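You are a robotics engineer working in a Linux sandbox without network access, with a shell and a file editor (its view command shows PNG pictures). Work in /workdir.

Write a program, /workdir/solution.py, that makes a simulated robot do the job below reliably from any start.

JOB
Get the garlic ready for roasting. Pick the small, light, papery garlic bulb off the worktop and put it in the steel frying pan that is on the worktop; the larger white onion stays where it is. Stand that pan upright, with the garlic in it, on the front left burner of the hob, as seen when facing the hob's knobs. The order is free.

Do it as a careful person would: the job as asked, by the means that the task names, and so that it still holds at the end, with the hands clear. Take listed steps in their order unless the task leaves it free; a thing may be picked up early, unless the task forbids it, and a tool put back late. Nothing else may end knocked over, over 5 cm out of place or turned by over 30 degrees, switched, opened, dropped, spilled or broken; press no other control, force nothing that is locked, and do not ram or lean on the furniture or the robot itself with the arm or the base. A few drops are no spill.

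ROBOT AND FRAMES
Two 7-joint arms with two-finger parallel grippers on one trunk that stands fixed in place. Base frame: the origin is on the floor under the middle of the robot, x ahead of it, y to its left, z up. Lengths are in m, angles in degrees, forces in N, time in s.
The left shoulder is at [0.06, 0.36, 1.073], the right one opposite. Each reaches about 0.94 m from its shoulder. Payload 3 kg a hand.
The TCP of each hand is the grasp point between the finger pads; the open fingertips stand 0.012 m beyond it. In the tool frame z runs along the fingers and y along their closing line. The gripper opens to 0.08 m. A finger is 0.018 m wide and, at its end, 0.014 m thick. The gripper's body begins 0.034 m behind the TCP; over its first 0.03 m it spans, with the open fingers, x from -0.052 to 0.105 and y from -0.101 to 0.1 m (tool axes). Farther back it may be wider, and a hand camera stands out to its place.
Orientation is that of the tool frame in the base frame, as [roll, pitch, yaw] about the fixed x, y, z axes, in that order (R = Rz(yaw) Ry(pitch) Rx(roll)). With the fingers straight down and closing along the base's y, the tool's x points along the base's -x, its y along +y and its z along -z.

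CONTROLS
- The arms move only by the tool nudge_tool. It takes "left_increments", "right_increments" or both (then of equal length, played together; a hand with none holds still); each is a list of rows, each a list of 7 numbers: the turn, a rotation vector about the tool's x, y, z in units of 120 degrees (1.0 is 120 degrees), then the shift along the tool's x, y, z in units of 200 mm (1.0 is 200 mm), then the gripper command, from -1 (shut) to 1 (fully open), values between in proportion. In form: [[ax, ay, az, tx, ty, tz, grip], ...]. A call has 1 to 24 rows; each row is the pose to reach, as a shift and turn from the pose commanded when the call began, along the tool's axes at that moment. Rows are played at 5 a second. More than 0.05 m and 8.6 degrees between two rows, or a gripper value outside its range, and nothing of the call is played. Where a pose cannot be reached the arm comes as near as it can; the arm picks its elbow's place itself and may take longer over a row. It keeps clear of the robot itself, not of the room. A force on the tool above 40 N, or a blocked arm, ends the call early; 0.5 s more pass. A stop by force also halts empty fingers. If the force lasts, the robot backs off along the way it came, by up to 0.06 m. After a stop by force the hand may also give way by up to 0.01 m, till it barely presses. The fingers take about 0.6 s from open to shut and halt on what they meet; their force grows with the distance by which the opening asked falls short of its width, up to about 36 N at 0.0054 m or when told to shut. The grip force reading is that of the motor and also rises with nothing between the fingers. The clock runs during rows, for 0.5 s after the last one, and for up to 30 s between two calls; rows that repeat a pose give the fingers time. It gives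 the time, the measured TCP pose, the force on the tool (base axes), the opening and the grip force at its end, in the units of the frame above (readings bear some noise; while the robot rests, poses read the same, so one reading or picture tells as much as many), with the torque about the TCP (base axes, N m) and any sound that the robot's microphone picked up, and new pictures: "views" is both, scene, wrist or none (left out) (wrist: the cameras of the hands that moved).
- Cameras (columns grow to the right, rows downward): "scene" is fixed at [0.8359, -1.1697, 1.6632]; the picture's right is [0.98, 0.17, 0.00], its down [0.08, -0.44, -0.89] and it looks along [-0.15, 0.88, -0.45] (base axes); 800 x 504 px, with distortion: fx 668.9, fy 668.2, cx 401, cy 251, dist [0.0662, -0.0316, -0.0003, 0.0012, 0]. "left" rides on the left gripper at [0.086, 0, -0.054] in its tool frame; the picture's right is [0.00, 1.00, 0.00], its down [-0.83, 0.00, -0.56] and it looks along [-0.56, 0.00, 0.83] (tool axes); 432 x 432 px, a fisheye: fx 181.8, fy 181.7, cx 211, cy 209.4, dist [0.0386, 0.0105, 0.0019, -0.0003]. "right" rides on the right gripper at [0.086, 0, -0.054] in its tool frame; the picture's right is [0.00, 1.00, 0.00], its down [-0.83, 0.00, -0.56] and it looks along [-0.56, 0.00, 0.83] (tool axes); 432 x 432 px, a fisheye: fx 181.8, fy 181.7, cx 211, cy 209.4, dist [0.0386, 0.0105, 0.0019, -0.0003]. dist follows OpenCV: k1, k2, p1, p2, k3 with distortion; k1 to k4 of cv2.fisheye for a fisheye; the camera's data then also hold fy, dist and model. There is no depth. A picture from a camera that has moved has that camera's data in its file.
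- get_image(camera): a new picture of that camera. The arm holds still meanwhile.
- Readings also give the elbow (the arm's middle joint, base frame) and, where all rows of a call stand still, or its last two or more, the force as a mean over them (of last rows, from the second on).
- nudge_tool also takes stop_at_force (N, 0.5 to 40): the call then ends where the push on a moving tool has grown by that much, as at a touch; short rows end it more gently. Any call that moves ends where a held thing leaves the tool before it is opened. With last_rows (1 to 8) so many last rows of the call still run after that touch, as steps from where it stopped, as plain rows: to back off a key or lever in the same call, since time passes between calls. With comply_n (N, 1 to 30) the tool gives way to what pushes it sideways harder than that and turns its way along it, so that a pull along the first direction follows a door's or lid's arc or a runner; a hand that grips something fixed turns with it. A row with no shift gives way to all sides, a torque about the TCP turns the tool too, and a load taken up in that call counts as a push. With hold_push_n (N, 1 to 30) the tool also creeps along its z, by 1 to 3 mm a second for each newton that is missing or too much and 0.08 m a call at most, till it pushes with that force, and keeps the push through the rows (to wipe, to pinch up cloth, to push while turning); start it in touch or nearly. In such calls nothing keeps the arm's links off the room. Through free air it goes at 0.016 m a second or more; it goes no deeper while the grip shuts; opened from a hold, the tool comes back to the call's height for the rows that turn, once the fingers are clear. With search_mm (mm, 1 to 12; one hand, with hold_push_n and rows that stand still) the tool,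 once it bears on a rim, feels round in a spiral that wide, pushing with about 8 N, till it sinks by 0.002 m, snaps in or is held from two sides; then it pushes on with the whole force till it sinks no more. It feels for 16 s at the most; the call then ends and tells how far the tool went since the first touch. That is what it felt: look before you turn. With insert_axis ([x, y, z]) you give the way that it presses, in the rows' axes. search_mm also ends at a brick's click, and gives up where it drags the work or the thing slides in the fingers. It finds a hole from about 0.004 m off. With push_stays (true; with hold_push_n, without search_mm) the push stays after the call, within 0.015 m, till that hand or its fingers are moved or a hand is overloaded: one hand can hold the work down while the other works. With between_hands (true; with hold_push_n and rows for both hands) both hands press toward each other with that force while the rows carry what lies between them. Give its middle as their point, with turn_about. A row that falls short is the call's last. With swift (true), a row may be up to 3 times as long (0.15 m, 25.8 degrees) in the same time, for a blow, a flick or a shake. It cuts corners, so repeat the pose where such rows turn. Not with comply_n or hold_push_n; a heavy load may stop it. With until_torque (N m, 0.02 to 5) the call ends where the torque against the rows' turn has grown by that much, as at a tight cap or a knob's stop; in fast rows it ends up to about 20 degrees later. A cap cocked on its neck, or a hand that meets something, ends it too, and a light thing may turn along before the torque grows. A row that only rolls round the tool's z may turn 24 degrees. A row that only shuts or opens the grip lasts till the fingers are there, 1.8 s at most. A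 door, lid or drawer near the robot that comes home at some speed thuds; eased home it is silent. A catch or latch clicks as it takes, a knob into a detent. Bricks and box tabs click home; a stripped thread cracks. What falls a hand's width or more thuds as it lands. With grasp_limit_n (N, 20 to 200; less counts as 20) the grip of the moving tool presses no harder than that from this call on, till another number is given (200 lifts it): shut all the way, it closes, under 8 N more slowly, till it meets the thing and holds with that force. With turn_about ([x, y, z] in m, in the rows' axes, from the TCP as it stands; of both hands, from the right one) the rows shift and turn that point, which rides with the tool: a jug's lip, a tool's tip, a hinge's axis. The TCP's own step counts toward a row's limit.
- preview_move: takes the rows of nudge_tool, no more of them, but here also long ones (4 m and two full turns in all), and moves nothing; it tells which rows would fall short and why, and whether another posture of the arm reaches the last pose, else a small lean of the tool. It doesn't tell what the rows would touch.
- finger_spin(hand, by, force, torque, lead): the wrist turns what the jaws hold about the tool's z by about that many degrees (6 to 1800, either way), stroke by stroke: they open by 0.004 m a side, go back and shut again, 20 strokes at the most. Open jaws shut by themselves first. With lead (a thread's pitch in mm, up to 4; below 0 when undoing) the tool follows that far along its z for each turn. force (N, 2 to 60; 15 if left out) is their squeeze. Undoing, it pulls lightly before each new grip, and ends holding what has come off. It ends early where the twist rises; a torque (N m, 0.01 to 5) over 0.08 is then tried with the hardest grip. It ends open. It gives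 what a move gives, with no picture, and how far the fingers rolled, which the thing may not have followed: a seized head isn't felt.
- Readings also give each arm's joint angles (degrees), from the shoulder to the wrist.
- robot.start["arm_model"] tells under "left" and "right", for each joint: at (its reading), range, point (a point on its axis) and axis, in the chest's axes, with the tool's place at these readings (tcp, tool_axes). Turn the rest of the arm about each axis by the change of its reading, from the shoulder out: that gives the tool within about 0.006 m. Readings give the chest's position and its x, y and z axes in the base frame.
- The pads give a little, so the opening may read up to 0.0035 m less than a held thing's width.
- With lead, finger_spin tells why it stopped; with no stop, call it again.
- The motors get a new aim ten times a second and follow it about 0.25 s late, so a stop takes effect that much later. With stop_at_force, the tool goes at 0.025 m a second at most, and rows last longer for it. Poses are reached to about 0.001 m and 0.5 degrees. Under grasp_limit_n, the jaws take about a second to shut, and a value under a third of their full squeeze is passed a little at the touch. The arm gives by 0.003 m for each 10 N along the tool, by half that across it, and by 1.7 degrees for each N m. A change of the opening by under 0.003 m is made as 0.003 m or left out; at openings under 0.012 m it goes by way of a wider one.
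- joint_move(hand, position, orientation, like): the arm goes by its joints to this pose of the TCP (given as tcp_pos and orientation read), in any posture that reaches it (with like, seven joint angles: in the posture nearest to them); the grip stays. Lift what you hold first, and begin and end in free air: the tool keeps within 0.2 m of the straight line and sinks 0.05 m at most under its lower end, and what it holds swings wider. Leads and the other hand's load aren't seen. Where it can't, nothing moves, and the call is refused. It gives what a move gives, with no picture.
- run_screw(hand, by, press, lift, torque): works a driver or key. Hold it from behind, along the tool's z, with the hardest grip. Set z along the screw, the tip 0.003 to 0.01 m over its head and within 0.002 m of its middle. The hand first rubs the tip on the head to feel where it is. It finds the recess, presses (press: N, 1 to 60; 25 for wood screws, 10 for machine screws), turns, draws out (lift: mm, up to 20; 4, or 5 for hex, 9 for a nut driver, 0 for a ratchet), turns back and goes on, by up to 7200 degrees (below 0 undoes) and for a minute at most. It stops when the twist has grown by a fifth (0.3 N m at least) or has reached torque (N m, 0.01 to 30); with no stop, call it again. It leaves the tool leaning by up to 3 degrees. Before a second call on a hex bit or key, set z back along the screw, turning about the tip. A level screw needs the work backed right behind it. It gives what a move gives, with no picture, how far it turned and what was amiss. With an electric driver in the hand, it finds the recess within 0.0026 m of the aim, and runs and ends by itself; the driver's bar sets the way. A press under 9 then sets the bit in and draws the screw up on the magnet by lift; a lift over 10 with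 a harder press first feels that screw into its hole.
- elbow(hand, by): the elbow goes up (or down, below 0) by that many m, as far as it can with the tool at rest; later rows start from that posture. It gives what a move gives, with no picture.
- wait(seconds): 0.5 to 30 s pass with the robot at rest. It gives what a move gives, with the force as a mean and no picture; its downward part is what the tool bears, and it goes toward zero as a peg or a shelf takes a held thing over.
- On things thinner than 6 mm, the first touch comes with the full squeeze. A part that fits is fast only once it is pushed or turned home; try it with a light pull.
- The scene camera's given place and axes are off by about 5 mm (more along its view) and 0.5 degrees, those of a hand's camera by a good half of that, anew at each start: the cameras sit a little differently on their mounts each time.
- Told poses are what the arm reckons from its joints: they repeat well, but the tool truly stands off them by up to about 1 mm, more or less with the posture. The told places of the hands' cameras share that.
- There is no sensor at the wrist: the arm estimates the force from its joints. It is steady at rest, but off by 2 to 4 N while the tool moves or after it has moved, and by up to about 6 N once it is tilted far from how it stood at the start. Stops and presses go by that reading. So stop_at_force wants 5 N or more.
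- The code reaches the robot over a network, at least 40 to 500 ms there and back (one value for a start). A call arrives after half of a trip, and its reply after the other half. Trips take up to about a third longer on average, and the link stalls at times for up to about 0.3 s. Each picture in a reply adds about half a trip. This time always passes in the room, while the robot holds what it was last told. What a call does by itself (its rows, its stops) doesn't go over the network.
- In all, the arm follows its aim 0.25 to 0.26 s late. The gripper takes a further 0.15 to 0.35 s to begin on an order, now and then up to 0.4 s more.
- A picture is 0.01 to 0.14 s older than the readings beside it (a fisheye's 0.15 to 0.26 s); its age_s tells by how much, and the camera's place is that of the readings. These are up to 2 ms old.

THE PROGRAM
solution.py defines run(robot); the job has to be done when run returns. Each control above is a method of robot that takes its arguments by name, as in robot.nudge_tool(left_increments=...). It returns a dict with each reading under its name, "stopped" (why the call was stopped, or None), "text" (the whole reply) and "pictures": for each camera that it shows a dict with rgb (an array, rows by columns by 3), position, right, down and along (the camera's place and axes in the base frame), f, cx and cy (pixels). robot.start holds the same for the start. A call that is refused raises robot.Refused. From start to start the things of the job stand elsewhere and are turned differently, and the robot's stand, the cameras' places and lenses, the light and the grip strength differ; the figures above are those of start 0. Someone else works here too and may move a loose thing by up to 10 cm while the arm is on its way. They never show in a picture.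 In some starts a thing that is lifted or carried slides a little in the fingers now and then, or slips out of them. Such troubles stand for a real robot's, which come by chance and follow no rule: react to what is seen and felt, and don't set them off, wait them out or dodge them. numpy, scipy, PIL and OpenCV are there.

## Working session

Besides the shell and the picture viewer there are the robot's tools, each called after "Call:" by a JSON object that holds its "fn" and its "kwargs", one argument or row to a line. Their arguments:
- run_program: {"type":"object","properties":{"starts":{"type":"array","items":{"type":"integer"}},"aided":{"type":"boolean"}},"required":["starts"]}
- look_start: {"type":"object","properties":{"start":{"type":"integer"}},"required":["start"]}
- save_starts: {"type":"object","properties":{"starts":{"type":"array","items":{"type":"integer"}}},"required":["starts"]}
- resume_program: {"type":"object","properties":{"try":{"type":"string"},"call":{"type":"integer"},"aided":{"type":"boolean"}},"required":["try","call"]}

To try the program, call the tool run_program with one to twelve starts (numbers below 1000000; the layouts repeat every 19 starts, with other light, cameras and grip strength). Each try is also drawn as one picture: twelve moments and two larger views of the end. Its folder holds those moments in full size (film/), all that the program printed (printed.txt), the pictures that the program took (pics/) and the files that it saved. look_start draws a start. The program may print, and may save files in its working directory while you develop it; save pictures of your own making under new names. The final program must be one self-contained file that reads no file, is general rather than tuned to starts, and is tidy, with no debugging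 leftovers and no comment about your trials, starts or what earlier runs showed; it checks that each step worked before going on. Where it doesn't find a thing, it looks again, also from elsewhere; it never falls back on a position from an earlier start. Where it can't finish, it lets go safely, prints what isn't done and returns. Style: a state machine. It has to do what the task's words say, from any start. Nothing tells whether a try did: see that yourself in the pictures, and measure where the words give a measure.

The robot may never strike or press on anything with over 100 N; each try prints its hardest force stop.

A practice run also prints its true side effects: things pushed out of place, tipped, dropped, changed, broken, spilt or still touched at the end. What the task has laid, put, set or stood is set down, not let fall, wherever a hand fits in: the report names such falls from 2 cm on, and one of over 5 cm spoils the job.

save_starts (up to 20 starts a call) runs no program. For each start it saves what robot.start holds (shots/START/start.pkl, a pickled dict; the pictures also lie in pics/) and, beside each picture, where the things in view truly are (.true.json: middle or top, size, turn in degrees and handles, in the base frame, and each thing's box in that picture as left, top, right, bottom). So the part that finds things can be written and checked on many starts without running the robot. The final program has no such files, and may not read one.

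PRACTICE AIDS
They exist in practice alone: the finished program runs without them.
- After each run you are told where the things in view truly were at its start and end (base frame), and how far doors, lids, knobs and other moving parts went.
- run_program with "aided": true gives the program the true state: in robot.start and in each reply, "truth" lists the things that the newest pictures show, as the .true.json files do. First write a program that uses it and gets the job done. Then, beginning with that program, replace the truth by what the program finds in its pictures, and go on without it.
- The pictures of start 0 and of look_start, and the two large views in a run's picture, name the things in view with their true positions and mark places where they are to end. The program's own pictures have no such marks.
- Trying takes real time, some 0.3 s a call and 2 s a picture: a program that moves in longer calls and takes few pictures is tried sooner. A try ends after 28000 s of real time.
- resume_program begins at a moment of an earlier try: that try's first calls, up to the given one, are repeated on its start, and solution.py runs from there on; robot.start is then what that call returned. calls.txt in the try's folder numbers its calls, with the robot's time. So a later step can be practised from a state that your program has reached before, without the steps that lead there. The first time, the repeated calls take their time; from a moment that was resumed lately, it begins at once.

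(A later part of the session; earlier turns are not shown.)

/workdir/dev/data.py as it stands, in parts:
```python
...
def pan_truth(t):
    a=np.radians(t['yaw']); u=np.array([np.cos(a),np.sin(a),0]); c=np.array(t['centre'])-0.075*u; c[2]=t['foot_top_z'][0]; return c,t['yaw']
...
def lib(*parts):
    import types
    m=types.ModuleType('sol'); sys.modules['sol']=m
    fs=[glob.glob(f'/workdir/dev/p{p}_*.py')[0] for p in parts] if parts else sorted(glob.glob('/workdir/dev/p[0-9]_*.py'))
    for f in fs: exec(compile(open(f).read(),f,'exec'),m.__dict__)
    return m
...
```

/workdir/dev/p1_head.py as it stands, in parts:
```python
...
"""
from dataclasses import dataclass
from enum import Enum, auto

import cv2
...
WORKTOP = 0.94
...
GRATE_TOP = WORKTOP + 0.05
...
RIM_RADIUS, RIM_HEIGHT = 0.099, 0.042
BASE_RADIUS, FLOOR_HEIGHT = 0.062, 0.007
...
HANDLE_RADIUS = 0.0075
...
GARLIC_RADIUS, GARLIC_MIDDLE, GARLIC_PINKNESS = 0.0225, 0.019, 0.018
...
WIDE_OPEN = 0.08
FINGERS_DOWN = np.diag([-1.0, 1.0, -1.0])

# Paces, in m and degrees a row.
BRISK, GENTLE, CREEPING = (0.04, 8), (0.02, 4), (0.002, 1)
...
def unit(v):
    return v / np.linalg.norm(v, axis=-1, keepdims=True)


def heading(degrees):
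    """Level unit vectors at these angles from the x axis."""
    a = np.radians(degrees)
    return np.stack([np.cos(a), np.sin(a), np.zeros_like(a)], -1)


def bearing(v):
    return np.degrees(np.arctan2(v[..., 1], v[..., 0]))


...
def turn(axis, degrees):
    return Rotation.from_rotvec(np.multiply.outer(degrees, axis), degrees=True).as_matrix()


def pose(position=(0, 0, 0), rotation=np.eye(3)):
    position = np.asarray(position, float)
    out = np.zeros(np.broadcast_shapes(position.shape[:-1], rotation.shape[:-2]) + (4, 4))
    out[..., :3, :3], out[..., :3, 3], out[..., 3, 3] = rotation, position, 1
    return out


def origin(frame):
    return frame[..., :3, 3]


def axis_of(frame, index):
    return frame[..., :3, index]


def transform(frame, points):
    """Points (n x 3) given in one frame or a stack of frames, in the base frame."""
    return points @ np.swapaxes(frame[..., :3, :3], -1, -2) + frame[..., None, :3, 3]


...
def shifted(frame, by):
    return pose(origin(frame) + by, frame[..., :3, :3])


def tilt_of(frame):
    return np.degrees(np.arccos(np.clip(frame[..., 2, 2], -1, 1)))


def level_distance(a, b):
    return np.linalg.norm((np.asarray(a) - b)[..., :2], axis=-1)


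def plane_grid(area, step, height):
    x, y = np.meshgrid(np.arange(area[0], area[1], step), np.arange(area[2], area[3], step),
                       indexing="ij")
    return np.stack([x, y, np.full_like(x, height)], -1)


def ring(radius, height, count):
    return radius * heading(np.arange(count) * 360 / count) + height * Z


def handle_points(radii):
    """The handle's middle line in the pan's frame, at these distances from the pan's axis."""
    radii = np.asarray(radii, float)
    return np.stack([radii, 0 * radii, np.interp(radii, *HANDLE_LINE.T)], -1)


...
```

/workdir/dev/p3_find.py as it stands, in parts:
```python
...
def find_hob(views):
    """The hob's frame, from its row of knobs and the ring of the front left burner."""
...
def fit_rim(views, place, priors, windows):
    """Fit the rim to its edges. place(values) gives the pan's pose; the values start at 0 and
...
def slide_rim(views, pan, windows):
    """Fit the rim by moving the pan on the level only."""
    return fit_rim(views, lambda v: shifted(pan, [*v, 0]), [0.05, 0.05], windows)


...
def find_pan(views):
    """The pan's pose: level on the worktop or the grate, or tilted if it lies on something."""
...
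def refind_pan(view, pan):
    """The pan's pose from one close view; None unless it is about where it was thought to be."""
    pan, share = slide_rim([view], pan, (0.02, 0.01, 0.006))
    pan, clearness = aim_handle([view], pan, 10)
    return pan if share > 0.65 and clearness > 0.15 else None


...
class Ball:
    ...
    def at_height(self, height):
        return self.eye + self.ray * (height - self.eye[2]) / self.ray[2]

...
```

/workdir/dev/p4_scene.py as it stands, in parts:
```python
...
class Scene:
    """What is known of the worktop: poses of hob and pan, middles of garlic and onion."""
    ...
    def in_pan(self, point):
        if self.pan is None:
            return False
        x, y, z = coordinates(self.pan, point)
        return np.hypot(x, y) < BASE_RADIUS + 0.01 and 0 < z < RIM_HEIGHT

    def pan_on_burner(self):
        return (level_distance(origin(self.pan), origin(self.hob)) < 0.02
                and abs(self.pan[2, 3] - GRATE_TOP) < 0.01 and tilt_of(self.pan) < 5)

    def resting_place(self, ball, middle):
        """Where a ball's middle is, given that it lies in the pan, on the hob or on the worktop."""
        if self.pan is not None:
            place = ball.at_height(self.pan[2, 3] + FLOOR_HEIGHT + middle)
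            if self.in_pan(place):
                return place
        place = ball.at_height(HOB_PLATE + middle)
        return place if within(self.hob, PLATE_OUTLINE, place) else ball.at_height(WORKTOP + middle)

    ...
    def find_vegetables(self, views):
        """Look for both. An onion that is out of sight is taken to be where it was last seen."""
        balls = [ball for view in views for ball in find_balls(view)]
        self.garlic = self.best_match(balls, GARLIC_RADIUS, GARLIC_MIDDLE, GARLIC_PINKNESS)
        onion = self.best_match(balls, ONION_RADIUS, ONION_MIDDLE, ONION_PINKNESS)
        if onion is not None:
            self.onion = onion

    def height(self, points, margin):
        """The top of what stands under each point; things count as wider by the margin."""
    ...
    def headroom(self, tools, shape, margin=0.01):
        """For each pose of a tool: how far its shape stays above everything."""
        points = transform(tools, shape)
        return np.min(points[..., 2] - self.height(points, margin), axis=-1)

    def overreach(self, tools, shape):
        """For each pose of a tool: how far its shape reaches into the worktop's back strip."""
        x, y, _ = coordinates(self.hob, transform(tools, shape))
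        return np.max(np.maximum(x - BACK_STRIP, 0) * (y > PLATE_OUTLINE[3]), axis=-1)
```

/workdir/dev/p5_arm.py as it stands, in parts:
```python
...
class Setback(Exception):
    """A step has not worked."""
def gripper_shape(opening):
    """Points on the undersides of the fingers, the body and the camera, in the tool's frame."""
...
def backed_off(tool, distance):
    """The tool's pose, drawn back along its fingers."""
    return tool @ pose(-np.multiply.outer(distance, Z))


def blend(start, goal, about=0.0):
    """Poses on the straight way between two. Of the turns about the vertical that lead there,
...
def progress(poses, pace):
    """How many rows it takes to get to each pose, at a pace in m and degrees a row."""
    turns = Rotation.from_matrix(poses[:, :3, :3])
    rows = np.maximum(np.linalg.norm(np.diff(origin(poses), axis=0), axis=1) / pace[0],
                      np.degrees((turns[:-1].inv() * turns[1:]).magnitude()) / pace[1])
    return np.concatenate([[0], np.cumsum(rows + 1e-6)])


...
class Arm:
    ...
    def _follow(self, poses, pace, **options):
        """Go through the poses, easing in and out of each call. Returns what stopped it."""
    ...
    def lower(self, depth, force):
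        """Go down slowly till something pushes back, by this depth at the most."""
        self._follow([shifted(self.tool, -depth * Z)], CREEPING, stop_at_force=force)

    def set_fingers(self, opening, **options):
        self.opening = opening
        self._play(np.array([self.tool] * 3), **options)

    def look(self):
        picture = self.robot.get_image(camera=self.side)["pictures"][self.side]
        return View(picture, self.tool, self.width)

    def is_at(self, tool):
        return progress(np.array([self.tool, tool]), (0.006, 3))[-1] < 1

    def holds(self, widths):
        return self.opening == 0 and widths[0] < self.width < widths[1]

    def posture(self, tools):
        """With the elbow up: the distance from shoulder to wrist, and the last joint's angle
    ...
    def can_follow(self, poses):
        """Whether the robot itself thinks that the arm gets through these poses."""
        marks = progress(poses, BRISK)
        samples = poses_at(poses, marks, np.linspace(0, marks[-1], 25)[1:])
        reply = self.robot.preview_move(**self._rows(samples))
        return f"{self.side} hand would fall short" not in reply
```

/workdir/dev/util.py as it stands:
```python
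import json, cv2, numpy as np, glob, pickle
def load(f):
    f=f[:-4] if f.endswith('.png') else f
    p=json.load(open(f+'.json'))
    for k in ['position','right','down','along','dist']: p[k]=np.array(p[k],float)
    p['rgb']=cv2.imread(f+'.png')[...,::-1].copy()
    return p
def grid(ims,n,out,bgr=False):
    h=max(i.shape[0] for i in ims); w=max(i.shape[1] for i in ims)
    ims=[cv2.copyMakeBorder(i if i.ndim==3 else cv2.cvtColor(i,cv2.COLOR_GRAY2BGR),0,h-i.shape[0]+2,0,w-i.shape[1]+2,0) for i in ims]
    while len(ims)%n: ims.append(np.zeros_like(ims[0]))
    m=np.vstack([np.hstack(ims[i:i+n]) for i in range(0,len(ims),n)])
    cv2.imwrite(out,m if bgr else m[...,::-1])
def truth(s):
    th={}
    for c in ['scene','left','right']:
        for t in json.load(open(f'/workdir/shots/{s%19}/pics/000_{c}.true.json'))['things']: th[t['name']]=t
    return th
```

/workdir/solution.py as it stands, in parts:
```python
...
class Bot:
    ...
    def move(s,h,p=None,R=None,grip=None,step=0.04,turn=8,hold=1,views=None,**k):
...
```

```bash
cd /workdir/dev
cat > p6_plan.py <<'E'


# ---------------------------------------------------------------------------- planning

@dataclass
class Plan:
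    """Which arm takes a thing, its tool's pose in the thing's frame, and the pan's next place."""
    arm: Arm
    grip: np.ndarray
    goal: np.ndarray = None


def garlic_load():
    """The shut gripper with the garlic, in the tool's frame."""
    rings = [ring(GARLIC_RADIUS * np.cos(a), GARLIC_RADIUS * np.sin(a), 10) for a in (0, 0.7, 1.3)]
    return np.vstack([gripper_shape(2 * GARLIC_RADIUS), *rings])


def pan_load(grip):
    """The shut gripper with the pan, in the tool's frame."""
    underside = np.vstack([ring(BASE_RADIUS / 2, 0, 8), ring(BASE_RADIUS, 0, 24),
                           ring((BASE_RADIUS + RIM_RADIUS) / 2, RIM_HEIGHT / 3, 30),
                           ring(RIM_RADIUS, RIM_HEIGHT - 0.004, 36),
                           handle_points(np.linspace(0.11, 0.26, 12)) - HANDLE_RADIUS * Z])
    return np.vstack([gripper_shape(2 * HANDLE_RADIUS), transform(np.linalg.inv(grip), underside)])


def braced_grip(roll):
    """The tool's pose in the pan's frame, rolled round the root of the handle."""
    along = np.array([np.cos(np.radians(HANDLE_SLOPE)), 0, np.sin(np.radians(HANDLE_SLOPE))])
    return pose(handle_points(GRIP_RADIUS), turn(along, roll) @ turn(Y, GRIP_LEAN) @ FINGERS_DOWN)


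def route(scene, tools, shape, headroom):
    """Bend a line of tool poses forward and upward, so that a shape passes clear of everything."""
    apart = abs(np.subtract.outer(*[np.arange(len(tools))] * 2))

    def ramped(need):
        return np.max(need - 0.012 * np.maximum(apart - 1, 0), axis=1).clip(0)[:, None]

    tools = shifted(tools, -ramped(scene.overreach(tools, shape)) * axis_of(scene.hob, 0))
    return shifted(tools, ramped(headroom - scene.headroom(tools, shape, 0.02)) * Z)


def pan_route(scene, grip, goal):
    """The tool's way with the pan, from just above where it is to just above its goal."""
    others = replace(scene, pan=None, garlic=None if scene.in_pan(scene.garlic) else scene.garlic)
    return route(others, blend(scene.pan, goal) @ grip, pan_load(grip), PAN_HEADROOM)


def awkwardness(scene, arm, tools, opening, hover):
    """A cost for bringing the open hand to each pose from its hover; infinite if it cannot be."""
    way, shape = backed_off(tools[:, None], hover * np.array([0, 0.15, 0.4, 1])), gripper_shape(opening)
    slack = arm.slack(way).min(axis=1)
    free, roomy = (scene.headroom(way, shape, margin).min(axis=1) > 0.004 for margin in (0.006, 0.02))
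    cost = 1 - slack + ~roomy + 50 * scene.overreach(tools, shape)
    return np.where(free & (slack > 0), cost, np.inf)


def garlic_poses(scene, arm, point, opening, hover):
    """Tool poses that take or lay the garlic at a point, each with its cost, the best first."""
    away = bearing(point - arm.shoulder)
    leans, yaws = (a.ravel() for a in np.meshgrid(np.arange(0, 36, 5), np.arange(0, 360, 15)))
    tools = pose(point + GARLIC_GRIP * Z,
                 turn(heading(away - 90), leans) @ turn(Z, away + yaws) @ FINGERS_DOWN)
    costs = (awkwardness(replace(scene, garlic=None), arm, tools, opening, hover) + leans / 25
             + abs(arm.posture(tools)[1] - arm.posture(arm.tool)[1]) / 240)
    return [(costs[i], tools[i]) for i in np.argsort(costs) if np.isfinite(costs[i])]


def garlic_takes(scene, arm, point):
    return garlic_poses(scene, arm, point, WIDE_OPEN, GARLIC_HOVER)


def lays_in_pan(scene, arm):
    """Tool poses that lay the garlic in the middle of the pan, or a little nearer to the arm."""
    middle = origin(scene.pan) + (FLOOR_HEIGHT + GARLIC_MIDDLE) * Z
    nearer = heading(bearing(arm.shoulder - middle))
    lays = [(cost + 40 * off, tool) for off in (0, 0.012, 0.024) for cost, tool in
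            garlic_poses(scene, arm, middle + off * nearer, GARLIC_RELEASE, RIM_HEIGHT)]
    return sorted(lays, key=lambda lay: lay[0])


def lays_for_other(scene, arm, other):
    """Tool poses that lay the garlic on the worktop, where the other arm can take it on."""
    if lays_in_pan(scene, other):
        spots = plane_grid((-0.15, 0, 0.18, 0.8), 0.04, WORKTOP + GARLIC_MIDDLE).reshape(-1, 3)
        for spot in sorted(transform(scene.hob, spots), key=lambda s: max(
                level_distance(s, arm.shoulder), level_distance(s, other.shoulder))):
            surroundings = spot + np.vstack([ring(radius, 0, 12) for radius in (0.02, 0.05)])
            if replace(scene, garlic=None).height(surroundings, 0.01).max() == WORKTOP:
                lays = garlic_poses(scene, arm, spot, GARLIC_RELEASE, RIM_HEIGHT)
                if lays and garlic_takes(scene, other, spot):
                    return lays
    return []


def plan_garlic(scene, arms):
    """How to take the garlic, if possible with an arm that also reaches the pan."""
    options = []
    for arm, other in (arms, arms[::-1]):
        takes = garlic_takes(scene, arm, scene.garlic)
        lays = takes and lays_in_pan(scene, arm)
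        if lays or (takes and lays_for_other(scene, arm, other)):
            options += [(cost + (lays[0][0] if lays else 10), arm, tool) for cost, tool in takes[:4]]
    for _, arm, tool in sorted(options, key=lambda option: option[0]):
        hover = backed_off(tool, GARLIC_HOVER)
        if arm.can_follow(np.concatenate([arm.line(arm.tool, hover), [tool]])):
            return Plan(arm, shifted(tool, -scene.garlic))
    return None


def pan_moves(scene, arms, goals):
    """Plans that take the pan to one of the goals in one go, the best first."""
    others = replace(scene, pan=None, garlic=None if scene.in_pan(scene.garlic) else scene.garlic)
    options = []
    for arm, roll, (rank, goal) in product(arms, range(-30, 31, 10), enumerate(goals)):
        grip = braced_grip(roll)
        ends = np.array([scene.pan, goal]) @ grip
        cost = awkwardness(others, arm, ends, HANDLE_RELEASE, PAN_HOVER).sum()
        if np.isfinite(cost):
            slack = arm.slack(pan_route(scene, grip, goal)).min()
            if slack > 0:
                options.append((cost - slack + abs(roll) / 20 + rank / 2, Plan(arm, grip, goal)))
    return [plan for _, plan in sorted(options, key=lambda option: option[0])]


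def pan_plans(scene, arms):
    """Plans for the pan: straight to the burner, else to a stop on the worktop on the way there.
    On the burner the handle lies along a bar of the grate, which bears the pan best."""
    burner = [scene.hob @ pose(GRATE_TOP * Z, turn(Z, yaw)) for yaw in (180, -90, 90)]
    yield from pan_moves(scene, arms, burner)[:6]
    for left, forward, yaw in product(np.arange(0.25, 0.56, 0.06), (0.05, 0.11), (180, -140, 140)):
        stop = scene.hob @ pose([-forward, left, WORKTOP], turn(Z, yaw))
        floor = transform(stop, plane_grid((-0.1, 0.11) * 2, 0.02, 0).reshape(-1, 3))
        if (replace(scene, pan=None, garlic=scene.loose_garlic()).height(floor, 0.01).max() == WORKTOP
                and progress(np.array([scene.pan, stop]), (0.05, 20))[-1] > 1
                and pan_moves(replace(scene, pan=stop, garlic=scene.loose_garlic()), arms, burner)):
            yield from pan_moves(scene, arms, [stop])[:2]


def plan_pan(scene, arms):
    """The first plan for the pan that the robot finds it can follow."""
    for plan in islice(pan_plans(scene, arms), 16):
        arm, grasp = plan.arm, scene.pan @ plan.grip
        if arm.can_follow(np.concatenate([arm.line(arm.tool, backed_off(grasp, PAN_HOVER)), [grasp],
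                                          pan_route(scene, plan.grip, plan.goal)])):
            return plan
    return None
E
python3 - <<'E'
s=open('p6_plan.py').read()
s=s.replace('''    others = replace(scene, pan=None, garlic=None if scene.in_pan(scene.garlic) else scene.garlic)
    return route(others, blend''','''    return route(scene.without_pan(), blend''')
s=s.replace('''    others = replace(scene, pan=None, garlic=None if scene.in_pan(scene.garlic) else scene.garlic)
    options''','''    options''').replace("awkwardness(others,","awkwardness(scene.without_pan(),")
s=s.replace("replace(scene, pan=None, garlic=scene.loose_garlic())","scene.without_pan()").replace("replace(scene, pan=stop, garlic=scene.loose_garlic())","replace(scene.without_pan(), pan=stop)")
open('p6_plan.py','w').write(s)
s=open('p4_scene.py').read()
s=s.replace('''        if self.pan is None:
            return False
''','''        if self.pan is None or point is None:
            return False
''')
s=s.replace('''    def pan_on_burner(self):''','''    def without_pan(self):
        """What stays behind when the pan is lifted."""
        return replace(self, pan=None, garlic=None if self.in_pan(self.garlic) else self.garlic)

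    def pan_on_burner(self):''')
s=s.replace('''        if self.pan is not None:
            place = ball.at_height(self.pan[2, 3]''','''        if self.pan is not None:
            place = ball.at_height(self.pan[2, 3]''')
open('p4_scene.py','w').write(s)
s=open('p1_head.py').read()
s=s.replace("from dataclasses import dataclass\nfrom enum import Enum, auto\n","from dataclasses import dataclass, replace\nfrom enum import Enum, auto\nfrom itertools import islice, product\n")
s=s.replace('''# Paces, in m''','''# Taking the garlic: the TCP above its middle, the hover, the jaws, the room to pass.
GARLIC_GRIP, GARLIC_HOVER, GARLIC_RELEASE, GARLIC_HEADROOM = 0.002, 0.12, 0.064, 0.015
GARLIC_WIDTHS, GARLIC_SQUEEZE = (0.03, 0.055), 20

# Taking the pan: where on the handle, the handle's slope and the fingers' lean there.
GRIP_RADIUS, HANDLE_SLOPE, GRIP_LEAN = 0.122, 34, 6
PAN_HOVER, HANDLE_RELEASE, PAN_HEADROOM = 0.10, 0.04, 0.025
HANDLE_WIDTHS, FULL_SQUEEZE = (0.010, 0.020), 200

# Where the left and the right TCP stand to look the worktop over, and where one waits.
VIEWPOINTS = [((0.62, 0.22, 1.22), (0.62, -0.22, 1.22)),
              ((0.64, 0.44, 1.20), (0.68, -0.02, 1.20)),
              ((0.68, 0.04, 1.20), (0.74, -0.38, 1.20)),
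              ((0.52, 0.30, 1.30), (0.52, -0.12, 1.30))]
WAITING_PLACE = np.array([0.45, 0.42, 1.25])  # of the left one

# Paces, in m''')
open('p1_head.py','w').write(s)
E
cat >> p3_find.py <<'E'


def refind_held_pan(view, tool, grip):
    """The pose of the pan in the hand, which may have slid or swung since the grip was known."""
    in_tool = np.linalg.inv(grip)
    handle = in_tool[:3, :3] @ unit(np.diff(handle_points([0.11, 0.135]), axis=0)[0])

    def place(v):
        return tool @ pose([v[0], 0, v[1]], turn(Y, v[2]) @ turn(handle, v[3])) @ in_tool

    pan, share = fit_rim([view], place, [0.01, 0.005, 10, 5], (0.02, 0.01, 0.005))
    return pan if share > 0.65 else None
E
cat > p7_job.py <<'E'


# ----------------------------------------------------------------------- state machine

class State(Enum):
    SURVEY = auto()
    APPROACH_GARLIC = auto()
    TAKE_GARLIC = auto()
    CARRY_GARLIC = auto()
    LAY_GARLIC = auto()
    APPROACH_PAN = auto()
    TAKE_PAN = auto()
    CARRY_PAN = auto()
    SET_PAN = auto()
    RECOVER = auto()
    FINISH = auto()
    END = auto()


class Job:
    """Each state is the method of the same name: it does one step and returns the next state.
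    A step that has not worked raises Setback, which leads to RECOVER and a new SURVEY."""

    MOST_SETBACKS, MOST_STEPS = 10, 150

    def __init__(self, robot):
        self.robot = robot
        self.arms = [Arm(robot, "left"), Arm(robot, "right")]
        self.scene = Scene()
        self.plan = None
        self.source = None  # the tool's pose where the thing in hand was taken
        self.setbacks = self.steps = 0

    def run(self):
        state = State.SURVEY
        while state is not State.END:
            print(state.name)
            self.steps += 1
            try:
                state = getattr(self, state.name.lower())()
            except (Setback, self.robot.Refused) as trouble:
                print(f"  setback: {trouble}")
                self.setbacks += 1
                state = {State.RECOVER: State.SURVEY, State.FINISH: State.END}.get(state, State.RECOVER)

    # Helpers.

    def other(self, arm):
        return self.arms[arm is self.arms[0]]

    def travel(self, arm, goal):
        """Take an empty hand to a pose."""
        if not arm.is_at(goal):
            line = arm.line(arm.tool, goal)
            if self.scene.hob is not None:
                line = route(self.scene, line, gripper_shape(arm.width), 0.04)
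            arm.move(np.concatenate([line, [goal]]), BRISK)

    def stand_at(self, arm, position):
        self.travel(arm, pose(position, turn(Y, -12) @ FINGERS_DOWN))

    def stand_back(self, arm):
        self.stand_at(arm, WAITING_PLACE * [1, arm.sign, 1])

    def hover_over(self, thing, height):
        """Bring the plan's hand, open, to its hover over a thing, and take a picture."""
        arm = self.plan.arm
        self.stand_back(self.other(arm))
        if arm.width < WIDE_OPEN - 0.003:
            arm.set_fingers(WIDE_OPEN)
        self.travel(arm, backed_off(thing @ self.plan.grip, height))
        return arm.look()

    def close_on(self, name, widths, squeeze):
        arm = self.plan.arm
        self.source = arm.tool
        arm.set_fingers(0, grasp_limit_n=squeeze)
        if not arm.holds(widths):
            raise Setback(f"the fingers have not got the {name}")

    def let_go(self, opening):
        arm = self.plan.arm
        arm.set_fingers(opening)
        self.source = None
        arm.move([backed_off(arm.tool, 0.06)], GENTLE)

    def look_at_held_pan(self):
        """Update the pan's pose and the grip from the picture."""
        arm = self.plan.arm
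        pan = arm.holds(HANDLE_WIDTHS) and refind_held_pan(arm.look(), arm.tool, self.plan.grip)
        if pan is None or pan is False:
            raise Setback("the pan is no longer in the hand as it was")
        self.scene.pan, self.plan.grip = pan, np.linalg.inv(pan) @ arm.tool

    # States.

    def survey(self):
        """Look the worktop over, from one place after another, and choose what to do."""
        scene = self.scene
        if self.setbacks > self.MOST_SETBACKS or self.steps > self.MOST_STEPS:
            return State.FINISH
        for places in VIEWPOINTS:
            for arm, place in sorted(zip(self.arms, places), key=lambda pair: pair[0].sign * (
                    pair[0].tool[1, 3] - pair[1][1])):  # the one that moves outward goes first
                self.stand_at(arm, place)
            views = [arm.look() for arm in self.arms]
            if scene.hob is None:
                scene.hob = find_hob(views)
            scene.pan = find_pan(views)
            if scene.hob is not None and scene.pan is not None:
                scene.find_vegetables(views)
                if scene.garlic is not None:
                    return self.choose()
        return State.FINISH

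    def choose(self):
        scene = self.scene
        if not scene.in_pan(scene.garlic) and tilt_of(scene.pan) < 5:
            self.plan = plan_garlic(scene, self.arms)
            if self.plan:
                return State.APPROACH_GARLIC
        if not scene.pan_on_burner():
            self.plan = plan_pan(scene, self.arms)
            if self.plan:
                return State.APPROACH_PAN
        return State.FINISH

    def approach_garlic(self):
        scene, expected = self.scene, self.scene.garlic
        scene.find_vegetables([self.hover_over(pose(expected), GARLIC_HOVER)])
        if scene.garlic is None:
            raise Setback("the garlic is not seen from above")
        if level_distance(scene.garlic, expected) > 0.012:
            return self.choose()
        return State.TAKE_GARLIC

    def take_garlic(self):
        scene, arm, expected = self.scene, self.plan.arm, self.scene.garlic
        arm.move([backed_off(shifted(self.plan.grip, expected), 0.045)], GENTLE, stop_at_force=8)
        scene.find_vegetables([arm.look()])
        if scene.garlic is None or level_distance(scene.garlic, expected) > 0.012:
            raise Setback("the garlic is not below the fingers")
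        grasp = shifted(self.plan.grip, scene.garlic)
        arm.move(backed_off(grasp, [0.035, 0]), GENTLE, stop_at_force=8)
        self.close_on("garlic", GARLIC_WIDTHS, GARLIC_SQUEEZE)
        scene.garlic = None
        return State.CARRY_GARLIC

    def carry_garlic(self):
        scene, arm = self.scene, self.plan.arm
        for _, lay in (lays_in_pan(scene, arm) or lays_for_other(scene, arm, self.other(arm)))[:8]:
            line = route(scene, arm.line(arm.tool, shifted(lay, RIM_HEIGHT * Z)), garlic_load(),
                         GARLIC_HEADROOM)
            if arm.can_follow(np.concatenate([[arm.tool], line, [lay]])):
                break
        else:
            raise Setback("there is no way to lay the garlic down")
        arm.move(line, GENTLE)
        self.plan.goal, expected = lay, scene.pan
        view = arm.look()
        scene.pan = refind_pan(view, expected)
        if scene.pan is None:
            scene.pan = find_pan([view, self.other(arm).look()])
        if scene.pan is None:
            scene.pan = expected
            raise Setback("the pan is not seen")
        if level_distance(origin(scene.pan), origin(expected)) > 0.01:
            return State.CARRY_GARLIC
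        return State.LAY_GARLIC

    def lay_garlic(self):
        arm, lay = self.plan.arm, self.plan.goal
        arm.move([shifted(lay, 0.012 * Z)], GENTLE, stop_at_force=8)
        arm.lower(0.015, force=6)
        if not arm.holds(GARLIC_WIDTHS):
            raise Setback("the garlic has left the fingers")
        self.let_go(GARLIC_RELEASE)
        return State.SURVEY

    def approach_pan(self):
        scene, expected = self.scene, self.scene.pan
        pan = refind_pan(self.hover_over(expected, PAN_HOVER), expected)
        if pan is None:
            raise Setback("the pan is not where it was")
        if scene.in_pan(scene.garlic):
            scene.garlic = scene.garlic + origin(pan) - origin(expected)
        scene.pan = pan
        if level_distance(origin(pan), origin(expected)) > 0.012:
            return self.choose()
        return State.TAKE_PAN

    def take_pan(self):
        scene, arm = self.scene, self.plan.arm
        grasp = scene.pan @ self.plan.grip
        arm.set_fingers(HANDLE_RELEASE)
        arm.move(backed_off(grasp, [0.05, 0]), GENTLE, stop_at_force=8)
        seen, share = slide_rim([arm.look()], scene.pan, (0.02, 0.01, 0.005))
        if share < 0.65 or level_distance(origin(seen), origin(scene.pan)) > 0.008:
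            raise Setback("the pan is not below the hand")
        self.close_on("pan's handle", HANDLE_WIDTHS, FULL_SQUEEZE)
        scene.garlic = scene.without_pan().garlic
        arm.move([shifted(arm.tool, PAN_HEADROOM * Z)], (0.006, 1))
        return State.CARRY_PAN

    def carry_pan(self):
        """Carry the pan one stretch, after a look at how it hangs."""
        self.look_at_held_pan()
        line = pan_route(self.scene, self.plan.grip, self.plan.goal)
        marks = progress(line, GENTLE)
        stretches = int(marks[-1] / 9) + 1
        self.plan.arm.move(line[marks <= marks[-1] / stretches], GENTLE)
        return State.CARRY_PAN if stretches > 1 else State.SET_PAN

    def set_pan(self):
        arm = self.plan.arm
        self.look_at_held_pan()
        rest = self.plan.goal @ self.plan.grip
        arm.move([shifted(rest, 0.012 * Z)], (0.006, 1))
        arm.lower(0.024, force=10)
        if abs(arm.tool[2, 3] - rest[2, 3]) > 0.01:
            raise Setback("the pan has not come to rest at the expected height")
        self.let_go(HANDLE_RELEASE)
        return State.SURVEY

    def recover(self):
        """Set down what the hand still holds, back where it was taken, and draw the hand away."""
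        if self.plan is None:
            return State.SURVEY
        arm = self.plan.arm
        if self.source is not None and arm.width > HANDLE_WIDTHS[0]:
            is_pan = arm.width < HANDLE_WIDTHS[1]
            scene, load = ((self.scene.without_pan(), pan_load(self.plan.grip)) if is_pan
                           else (self.scene, garlic_load()))
            if not arm.is_at(self.source):
                arm._follow(route(scene, arm.line(arm.tool, self.source), load, PAN_HEADROOM), GENTLE)
            arm.lower(0.15, force=10 if is_pan else 6)
        self.let_go(min(arm.width + 0.025, WIDE_OPEN))
        return State.SURVEY

    def finish(self):
        scene = self.scene
        garlic_done = scene.in_pan(scene.garlic)
        pan_done = scene.hob is not None and scene.pan is not None and scene.pan_on_burner()
        if not garlic_done:
            print("Not done: the garlic is not seen in the pan.")
        if not pan_done:
            print("Not done: the pan is not seen standing on the front left burner.")
        if garlic_done and pan_done:
            print("Done: the pan stands on the front left burner with the garlic in it.")
        for arm in self.arms:
            self.stand_back(arm)
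        return State.END


def run(robot):
    Job(robot).run()
E
cat > harness.py <<'E'


# ---- development harness
import json as _json, time as _time
class _Spy:
    def __init__(s, robot):
        s._r=robot; s.start=robot.start; s.Refused=robot.Refused; s.truth={}; s.log=[]; s.last=robot.start; s.n=0
        s._t(robot.start)
    def _t(s,o):
        for t in o.get('truth') or []:
            if t['name'] in ('garlic','steel frying pan'):
                k=t['name'][-6:]; v=[*t['centre'],t['yaw'],t['tilt']]
                if k not in s.truth or np.abs(np.subtract(v[:3],s.truth[k][:3])).max()>0.002 or abs(v[4]-s.truth[k][4])>0.7: print('      TRUE',k,v)
                s.truth[k]=v
    def __getattr__(s,name):
        f=getattr(s._r,name)
        def g(**k):
            o=f(**k); s.n+=1
            if name=='nudge_tool':
                s.last=o; h='left' if 'left_increments' in k else 'right'
                print('    #%d'%s.n,h[0],len(k[h+'_increments']),'t',o['t'],o[h+'_tcp_pos'],o[h+'_orientation'],'F',o[h+'_contact_force'],'M',o[h+'_moment'],'w',o[h+'_width'],'q7',o[h+'_joint angles'][6],o['stopped'] or '',[ (a,o[a]) for a in o if 'sound' in a or 'heard' in a] or '')
            elif name=='preview_move':
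                print('    #%d'%s.n,'preview',[str(o[a])[:150] for a in o if 'short' in a])
            elif name=='get_image':
                h=k['camera']; print('    #%d'%s.n,'image',h)
                s.log.append(dict(n=s.n,hand=h,state=_STATE[0],position=list(map(float,o['pictures'][h]['position'])),tcp=s.last[h+'_tcp_pos'],ori=s.last[h+'_orientation'],width=s.last[h+'_width'],truth=o.get('truth')))
                _json.dump(s.log,open('log.json','w'))
            s._t(o)
            return o
        return g
_STATE=['']
def _wrap(name):
    f=getattr(Job,name)
    def g(self):
        _STATE[0]=name
        try: return f(self)
        finally:
            sc=self.scene; r=lambda v: None if v is None else np.round(v,3).tolist()
            print('   =',name,'hob',None if sc.hob is None else r(sc.hob[:2,3]),'pan',None if sc.pan is None else (r(origin(sc.pan)),round(float(bearing(axis_of(sc.pan,0)))),round(float(tilt_of(sc.pan)),1)),'garlic',r(sc.garlic),'onion',r(sc.onion))
    setattr(Job,name,g)
for _s in State:
    if _s is not State.END: _wrap(_s.name.lower())
def run(robot):
    Job(_Spy(robot)).run()
E
cat > build.sh <<'E'
#!/bin/bash
cd /workdir/dev
if [ "$1" = dev ]; then cat p[0-9]_*.py harness.py > ../solution.py; else cat p[0-9]_*.py > ../solution.py; fi
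python3 -m py_compile ../solution.py && wc -l ../solution.py
E
chmod +x build.sh; ./build.sh dev
cat > t_plan.py <<'E'
from data import *
import time
S=lib()
ON={0:(0.737,0.512),1:(0.788,0.534),2:(0.787,0.616),3:(0.738,0.431),4:(0.839,0.451),5:(0.795,0.598),6:(0.735,0.538),7:(0.732,0.611),8:(0.788,0.386),9:(0.783,0.337),10:(0.737,0.453),11:(0.788,0.448),12:(0.789,0.315),13:(0.736,0.356),14:(0.834,0.528),15:(0.784,0.416),16:(0.785,0.552),17:(0.781,0.613),18:(0.783,0.455)}
class R:
    def preview_move(s,**k): return {}
def setup(s):
    r=R(); r.start=pickle.load(open(f'/workdir/shots/{s}/start.pkl','rb')); T=truth(s)
    arms=[S.Arm(r,'left'),S.Arm(r,'right')]
    c,y=pan_truth(T['steel frying pan']); bu=T['front left burner']['top']
    return S.Scene(S.pose([*bu[:2],0]),S.pose(c,S.turn(S.Z,y)),np.array(T['garlic']['centre']),np.array([*ON[s],0.97])),arms
def d(t,a): return 'yaw %d lean %d slack %.2f'%(S.bearing(-S.axis_of(t,0)),180-S.tilt_of(t),a.slack(t))
if __name__=='__main__':
  for s in range(19):
    sc,arms=setup(s); t0=time.time()
    p=S.plan_garlic(sc,arms); out=f'{s}: '
    if p:
        l=S.lays_in_pan(sc,p.arm)
        out+=f'G {p.arm.side} '+d(S.shifted(p.grip,sc.garlic),p.arm)+' | lay '+(d(l[0][1],p.arm)+' off %.3f'%S.level_distance(S.origin(l[0][1]),S.origin(sc.pan)) if l else 'RELAY')
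    sc.garlic=S.origin(sc.pan)+[0,0,0.026]
    q=S.plan_pan(sc,arms)
    if q:
        ln=S.pan_route(sc,q.grip,q.goal)
        out+=f' | P {q.arm.side} lean {180-S.tilt_of(q.grip):.0f} to {np.round(S.origin(q.goal),2)} {S.bearing(S.axis_of(q.goal,0)):.0f} slack {q.arm.slack(ln).min():.2f} top {ln[:,2,3].max():.3f}'
    print(out,'%.1fs'%(time.time()-t0))
E
python3 t_plan.py
```

```text
1143 ../solution.py
0: G left yaw 50 lean 0 slack 1.00 | lay yaw -4 lean 0 slack 1.00 off 0.000 | P right lean 10 to [ 0.78 -0.36  0.99] 180 slack 0.88 top 1.071 0.3s
1: G left yaw 16 lean 0 slack 1.00 | lay yaw 0 lean 0 slack 1.00 off 0.000 | P right lean 17 to [ 0.82 -0.31  0.99] 180 slack 1.00 top 1.071 0.2s
2: G left yaw 24 lean 0 slack 1.00 | lay yaw 2 lean 4 slack 0.40 off 0.000 | P right lean 10 to [ 0.82 -0.31  0.99] 180 slack 1.00 top 1.072 0.2s
3: G left yaw 40 lean 0 slack 1.00 | lay yaw -44 lean 4 slack 1.00 off 0.000 | P right lean 6 to [ 0.78 -0.26  0.99] 180 slack 1.00 top 1.072 0.2s
4: G left yaw 9 lean 10 slack 1.00 | lay yaw 153 lean 20 slack 0.03 off 0.000 | P right lean 25 to [ 0.88 -0.31  0.99] 180 slack 0.66 top 1.072 0.2s
5: G left yaw 10 lean 0 slack 1.00 | lay yaw -4 lean 5 slack 1.00 off 0.000 | P right lean 25 to [ 0.82 -0.26  0.99] 180 slack 0.47 top 1.071 0.2s
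6: G left yaw 54 lean 0 slack 1.00 | lay yaw -18 lean 0 slack 1.00 off 0.000 | P right lean 25 to [ 0.78 -0.31  0.99] -90 slack 0.34 top 1.071 0.2s
7: G left yaw 11 lean 0 slack 1.00 | lay yaw -11 lean 0 slack 1.00 off 0.000 | P right lean 10 to [ 0.78 -0.31  0.99] -90 slack 1.00 top 1.071 0.2s
8: G left yaw 21 lean 0 slack 1.00 | lay yaw 149 lean 20 slack 0.69 off 0.000 | P right lean 6 to [ 0.82 -0.31  0.99] 180 slack 1.00 top 1.072 0.2s
9:  | P right lean 6 to [ 0.82 -0.36  0.99] 180 slack 1.00 top 1.072 0.1s
10: G left yaw 15 lean 0 slack 1.00 | lay yaw 1 lean 0 slack 0.86 off 0.000 | P right lean 6 to [ 0.78 -0.26  0.99] 180 slack 1.00 top 1.072 0.3s
11: G left yaw 6 lean 0 slack 1.00 | lay yaw -41 lean 4 slack 0.15 off 0.000 | P right lean 6 to [ 0.82 -0.26  0.99] 180 slack 1.00 top 1.072 0.2s
12: G right yaw 35 lean 20 slack 0.84 | lay yaw 17 lean 0 slack 0.95 off 0.000 | P right lean 6 to [ 0.82 -0.36  0.99] 180 slack 1.00 top 1.073 0.3s
13: G left yaw 9 lean 0 slack 1.00 | lay yaw -7 lean 0 slack 1.00 off 0.000 | P right lean 10 to [ 0.78 -0.36  0.99] -90 slack 1.00 top 1.072 0.3s
14: G left yaw 51 lean 0 slack 1.00 | lay yaw 0 lean 0 slack 1.00 off 0.000 | P left lean 10 to [ 0.82 -0.06  0.94] 180 slack 1.00 top 1.019 0.3s
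15: G left yaw -49 lean 4 slack 1.00 | lay yaw 151 lean 20 slack 1.00 off 0.000 | P right lean 6 to [ 0.82 -0.31  0.99] 180 slack 1.00 top 1.072 0.2s
16: G left yaw 20 lean 0 slack 1.00 | lay yaw -49 lean 4 slack 1.00 off 0.000 | P right lean 6 to [ 0.82 -0.31  0.99] 180 slack 1.00 top 1.071 0.2s
17: G left yaw 11 lean 0 slack 1.00 | lay yaw -6 lean 0 slack 1.00 off 0.000 | P left lean 10 to [ 0.77 -0.06  0.94] 180 slack 1.00 top 1.019 0.3s
18: G left yaw 2 lean 0 slack 1.00 | lay yaw -40 lean 4 slack 0.31 off 0.000 | P right lean 6 to [ 0.82 -0.26  0.99] 180 slack 1.00 top 1.072 0.2s
```

```bash
cd /workdir/dev
cat > /tmp/t.py <<'E'
import sys; sys.path.insert(0,'/workdir/dev')
from t_plan import *
sc,arms=setup(9)
for a in arms: print(a.side,len(S.garlic_takes(sc,a,sc.garlic)),len(S.lays_in_pan(sc,a)))
print(len(S.lays_for_other(sc,*arms)))
for c,t in S.garlic_takes(sc,arms[0],sc.garlic)[:5]: print(round(c,2),d(t,arms[0]))
for y in np.arange(-0.1,0.3,0.04):
    for x in (0.675,0.72,0.76):
        p=np.array([x,y,0.959]); print(round(y,2),x,[len(S.garlic_takes(sc,a,p)) for a in arms],end=' | ')
    print()
E
python3 /tmp/t.py
```

```text
left 0 10
right 0 96
56
-0.1 0.675 [0, 0] | -0.1 0.72 [0, 0] | -0.1 0.76 [0, 0] | 
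-0.06 0.675 [0, 0] | -0.06 0.72 [3, 0] | -0.06 0.76 [0, 0] | 
-0.02 0.675 [0, 0] | -0.02 0.72 [0, 0] | -0.02 0.76 [2, 0] | 
0.02 0.675 [42, 26] | 0.02 0.72 [18, 18] | 0.02 0.76 [5, 6] | 
0.06 0.675 [56, 48] | 0.06 0.72 [56, 30] | 0.06 0.76 [42, 1] | 
0.1 0.675 [56, 35] | 0.1 0.72 [56, 14] | 0.1 0.76 [56, 0] | 
0.14 0.675 [56, 35] | 0.14 0.72 [56, 14] | 0.14 0.76 [56, 6] | 
0.18 0.675 [56, 14] | 0.18 0.72 [56, 6] | 0.18 0.76 [56, 2] | 
0.22 0.675 [56, 8] | 0.22 0.72 [51, 2] | 0.22 0.76 [14, 0] | 
0.26 0.675 [53, 4] | 0.26 0.72 [30, 0] | 0.26 0.76 [3, 0] | 
```

```bash
cd /workdir/dev
python3 - <<'E'
s=open('p6_plan.py').read()
s=s.replace('''    away = bearing(point - arm.shoulder)
    leans, yaws = (a.ravel() for a in np.meshgrid(np.arange(0, 36, 5), np.arange(0, 360, 15)))
    tools = pose(point + GARLIC_GRIP * Z,
                 turn(heading(away - 90), leans) @ turn(Z, away + yaws) @ FINGERS_DOWN)
    costs = (awkwardness(replace(scene, garlic=None), arm, tools, opening, hover) + leans / 25
''','''    leans, yaws = (a.ravel() for a in np.meshgrid(np.arange(-35, 36, 5), np.arange(0, 360, 15)))
    tools = pose(point + GARLIC_GRIP * Z,
                 turn(Z, bearing(point - arm.shoulder) + yaws) @ turn(Y, leans) @ FINGERS_DOWN)
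    costs = (awkwardness(replace(scene, garlic=None), arm, tools, opening, hover) + abs(leans) / 25
''')
open('p6_plan.py','w').write(s)
E
sed -i 's/GARLIC_HEADROOM = 0.002, 0.12/GARLIC_HEADROOM = 0.003, 0.12/' p1_head.py
python3 t_plan.py | cut -c1-105; ./build.sh dev
```

```text
0: G left yaw 50 lean 0 slack 1.00 | lay yaw -4 lean 0 slack 1.00 off 0.000 | P right lean 10 to [ 0.78 -
1: G left yaw 16 lean 0 slack 1.00 | lay yaw 0 lean 0 slack 1.00 off 0.000 | P right lean 17 to [ 0.82 -0
2: G left yaw 24 lean 0 slack 1.00 | lay yaw -12 lean 9 slack 1.00 off 0.012 | P right lean 10 to [ 0.82 
3: G left yaw 25 lean 0 slack 1.00 | lay yaw -44 lean 4 slack 1.00 off 0.000 | P right lean 6 to [ 0.78 -
4: G left yaw -5 lean 9 slack 1.00 | lay yaw 153 lean 20 slack 0.03 off 0.000 | P right lean 25 to [ 0.88
5: G left yaw 10 lean 0 slack 1.00 | lay yaw -4 lean 5 slack 1.00 off 0.000 | P right lean 25 to [ 0.82 -
6: G left yaw 54 lean 0 slack 1.00 | lay yaw -18 lean 0 slack 1.00 off 0.000 | P right lean 25 to [ 0.78 
7: G left yaw 11 lean 0 slack 1.00 | lay yaw -11 lean 0 slack 1.00 off 0.000 | P right lean 10 to [ 0.78 
8: G left yaw 21 lean 0 slack 1.00 | lay yaw -45 lean 9 slack 0.13 off 0.012 | P right lean 6 to [ 0.82 -
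9: G left yaw 67 lean 4 slack 1.00 | lay yaw 161 lean 20 slack 0.07 off 0.000 | P right lean 6 to [ 0.82 
10: G left yaw 15 lean 0 slack 1.00 | lay yaw 1 lean 0 slack 0.86 off 0.000 | P right lean 6 to [ 0.78 -0
11: G left yaw 6 lean 0 slack 1.00 | lay yaw -41 lean 9 slack 0.86 off 0.012 | P right lean 6 to [ 0.82 -
12: G right yaw 35 lean 20 slack 0.84 | lay yaw 17 lean 0 slack 0.95 off 0.000 | P right lean 6 to [ 0.82
13: G left yaw 9 lean 0 slack 1.00 | lay yaw -7 lean 0 slack 1.00 off 0.000 | P right lean 10 to [ 0.78 -
14: G left yaw 36 lean 0 slack 1.00 | lay yaw 0 lean 0 slack 1.00 off 0.000 | P left lean 10 to [ 0.82 -0
15: G left yaw -49 lean 4 slack 1.00 | lay yaw -43 lean 9 slack 0.50 off 0.012 | P right lean 6 to [ 0.82
16: G left yaw 20 lean 0 slack 1.00 | lay yaw -34 lean 4 slack 1.00 off 0.000 | P right lean 6 to [ 0.82 
17: G left yaw 11 lean 0 slack 1.00 | lay yaw -6 lean 0 slack 1.00 off 0.000 | P left lean 10 to [ 0.77 -
18: G left yaw 2 lean 0 slack 1.00 | lay yaw -40 lean 9 slack 1.00 off 0.012 | P right lean 6 to [ 0.82 -
1142 ../solution.py
```

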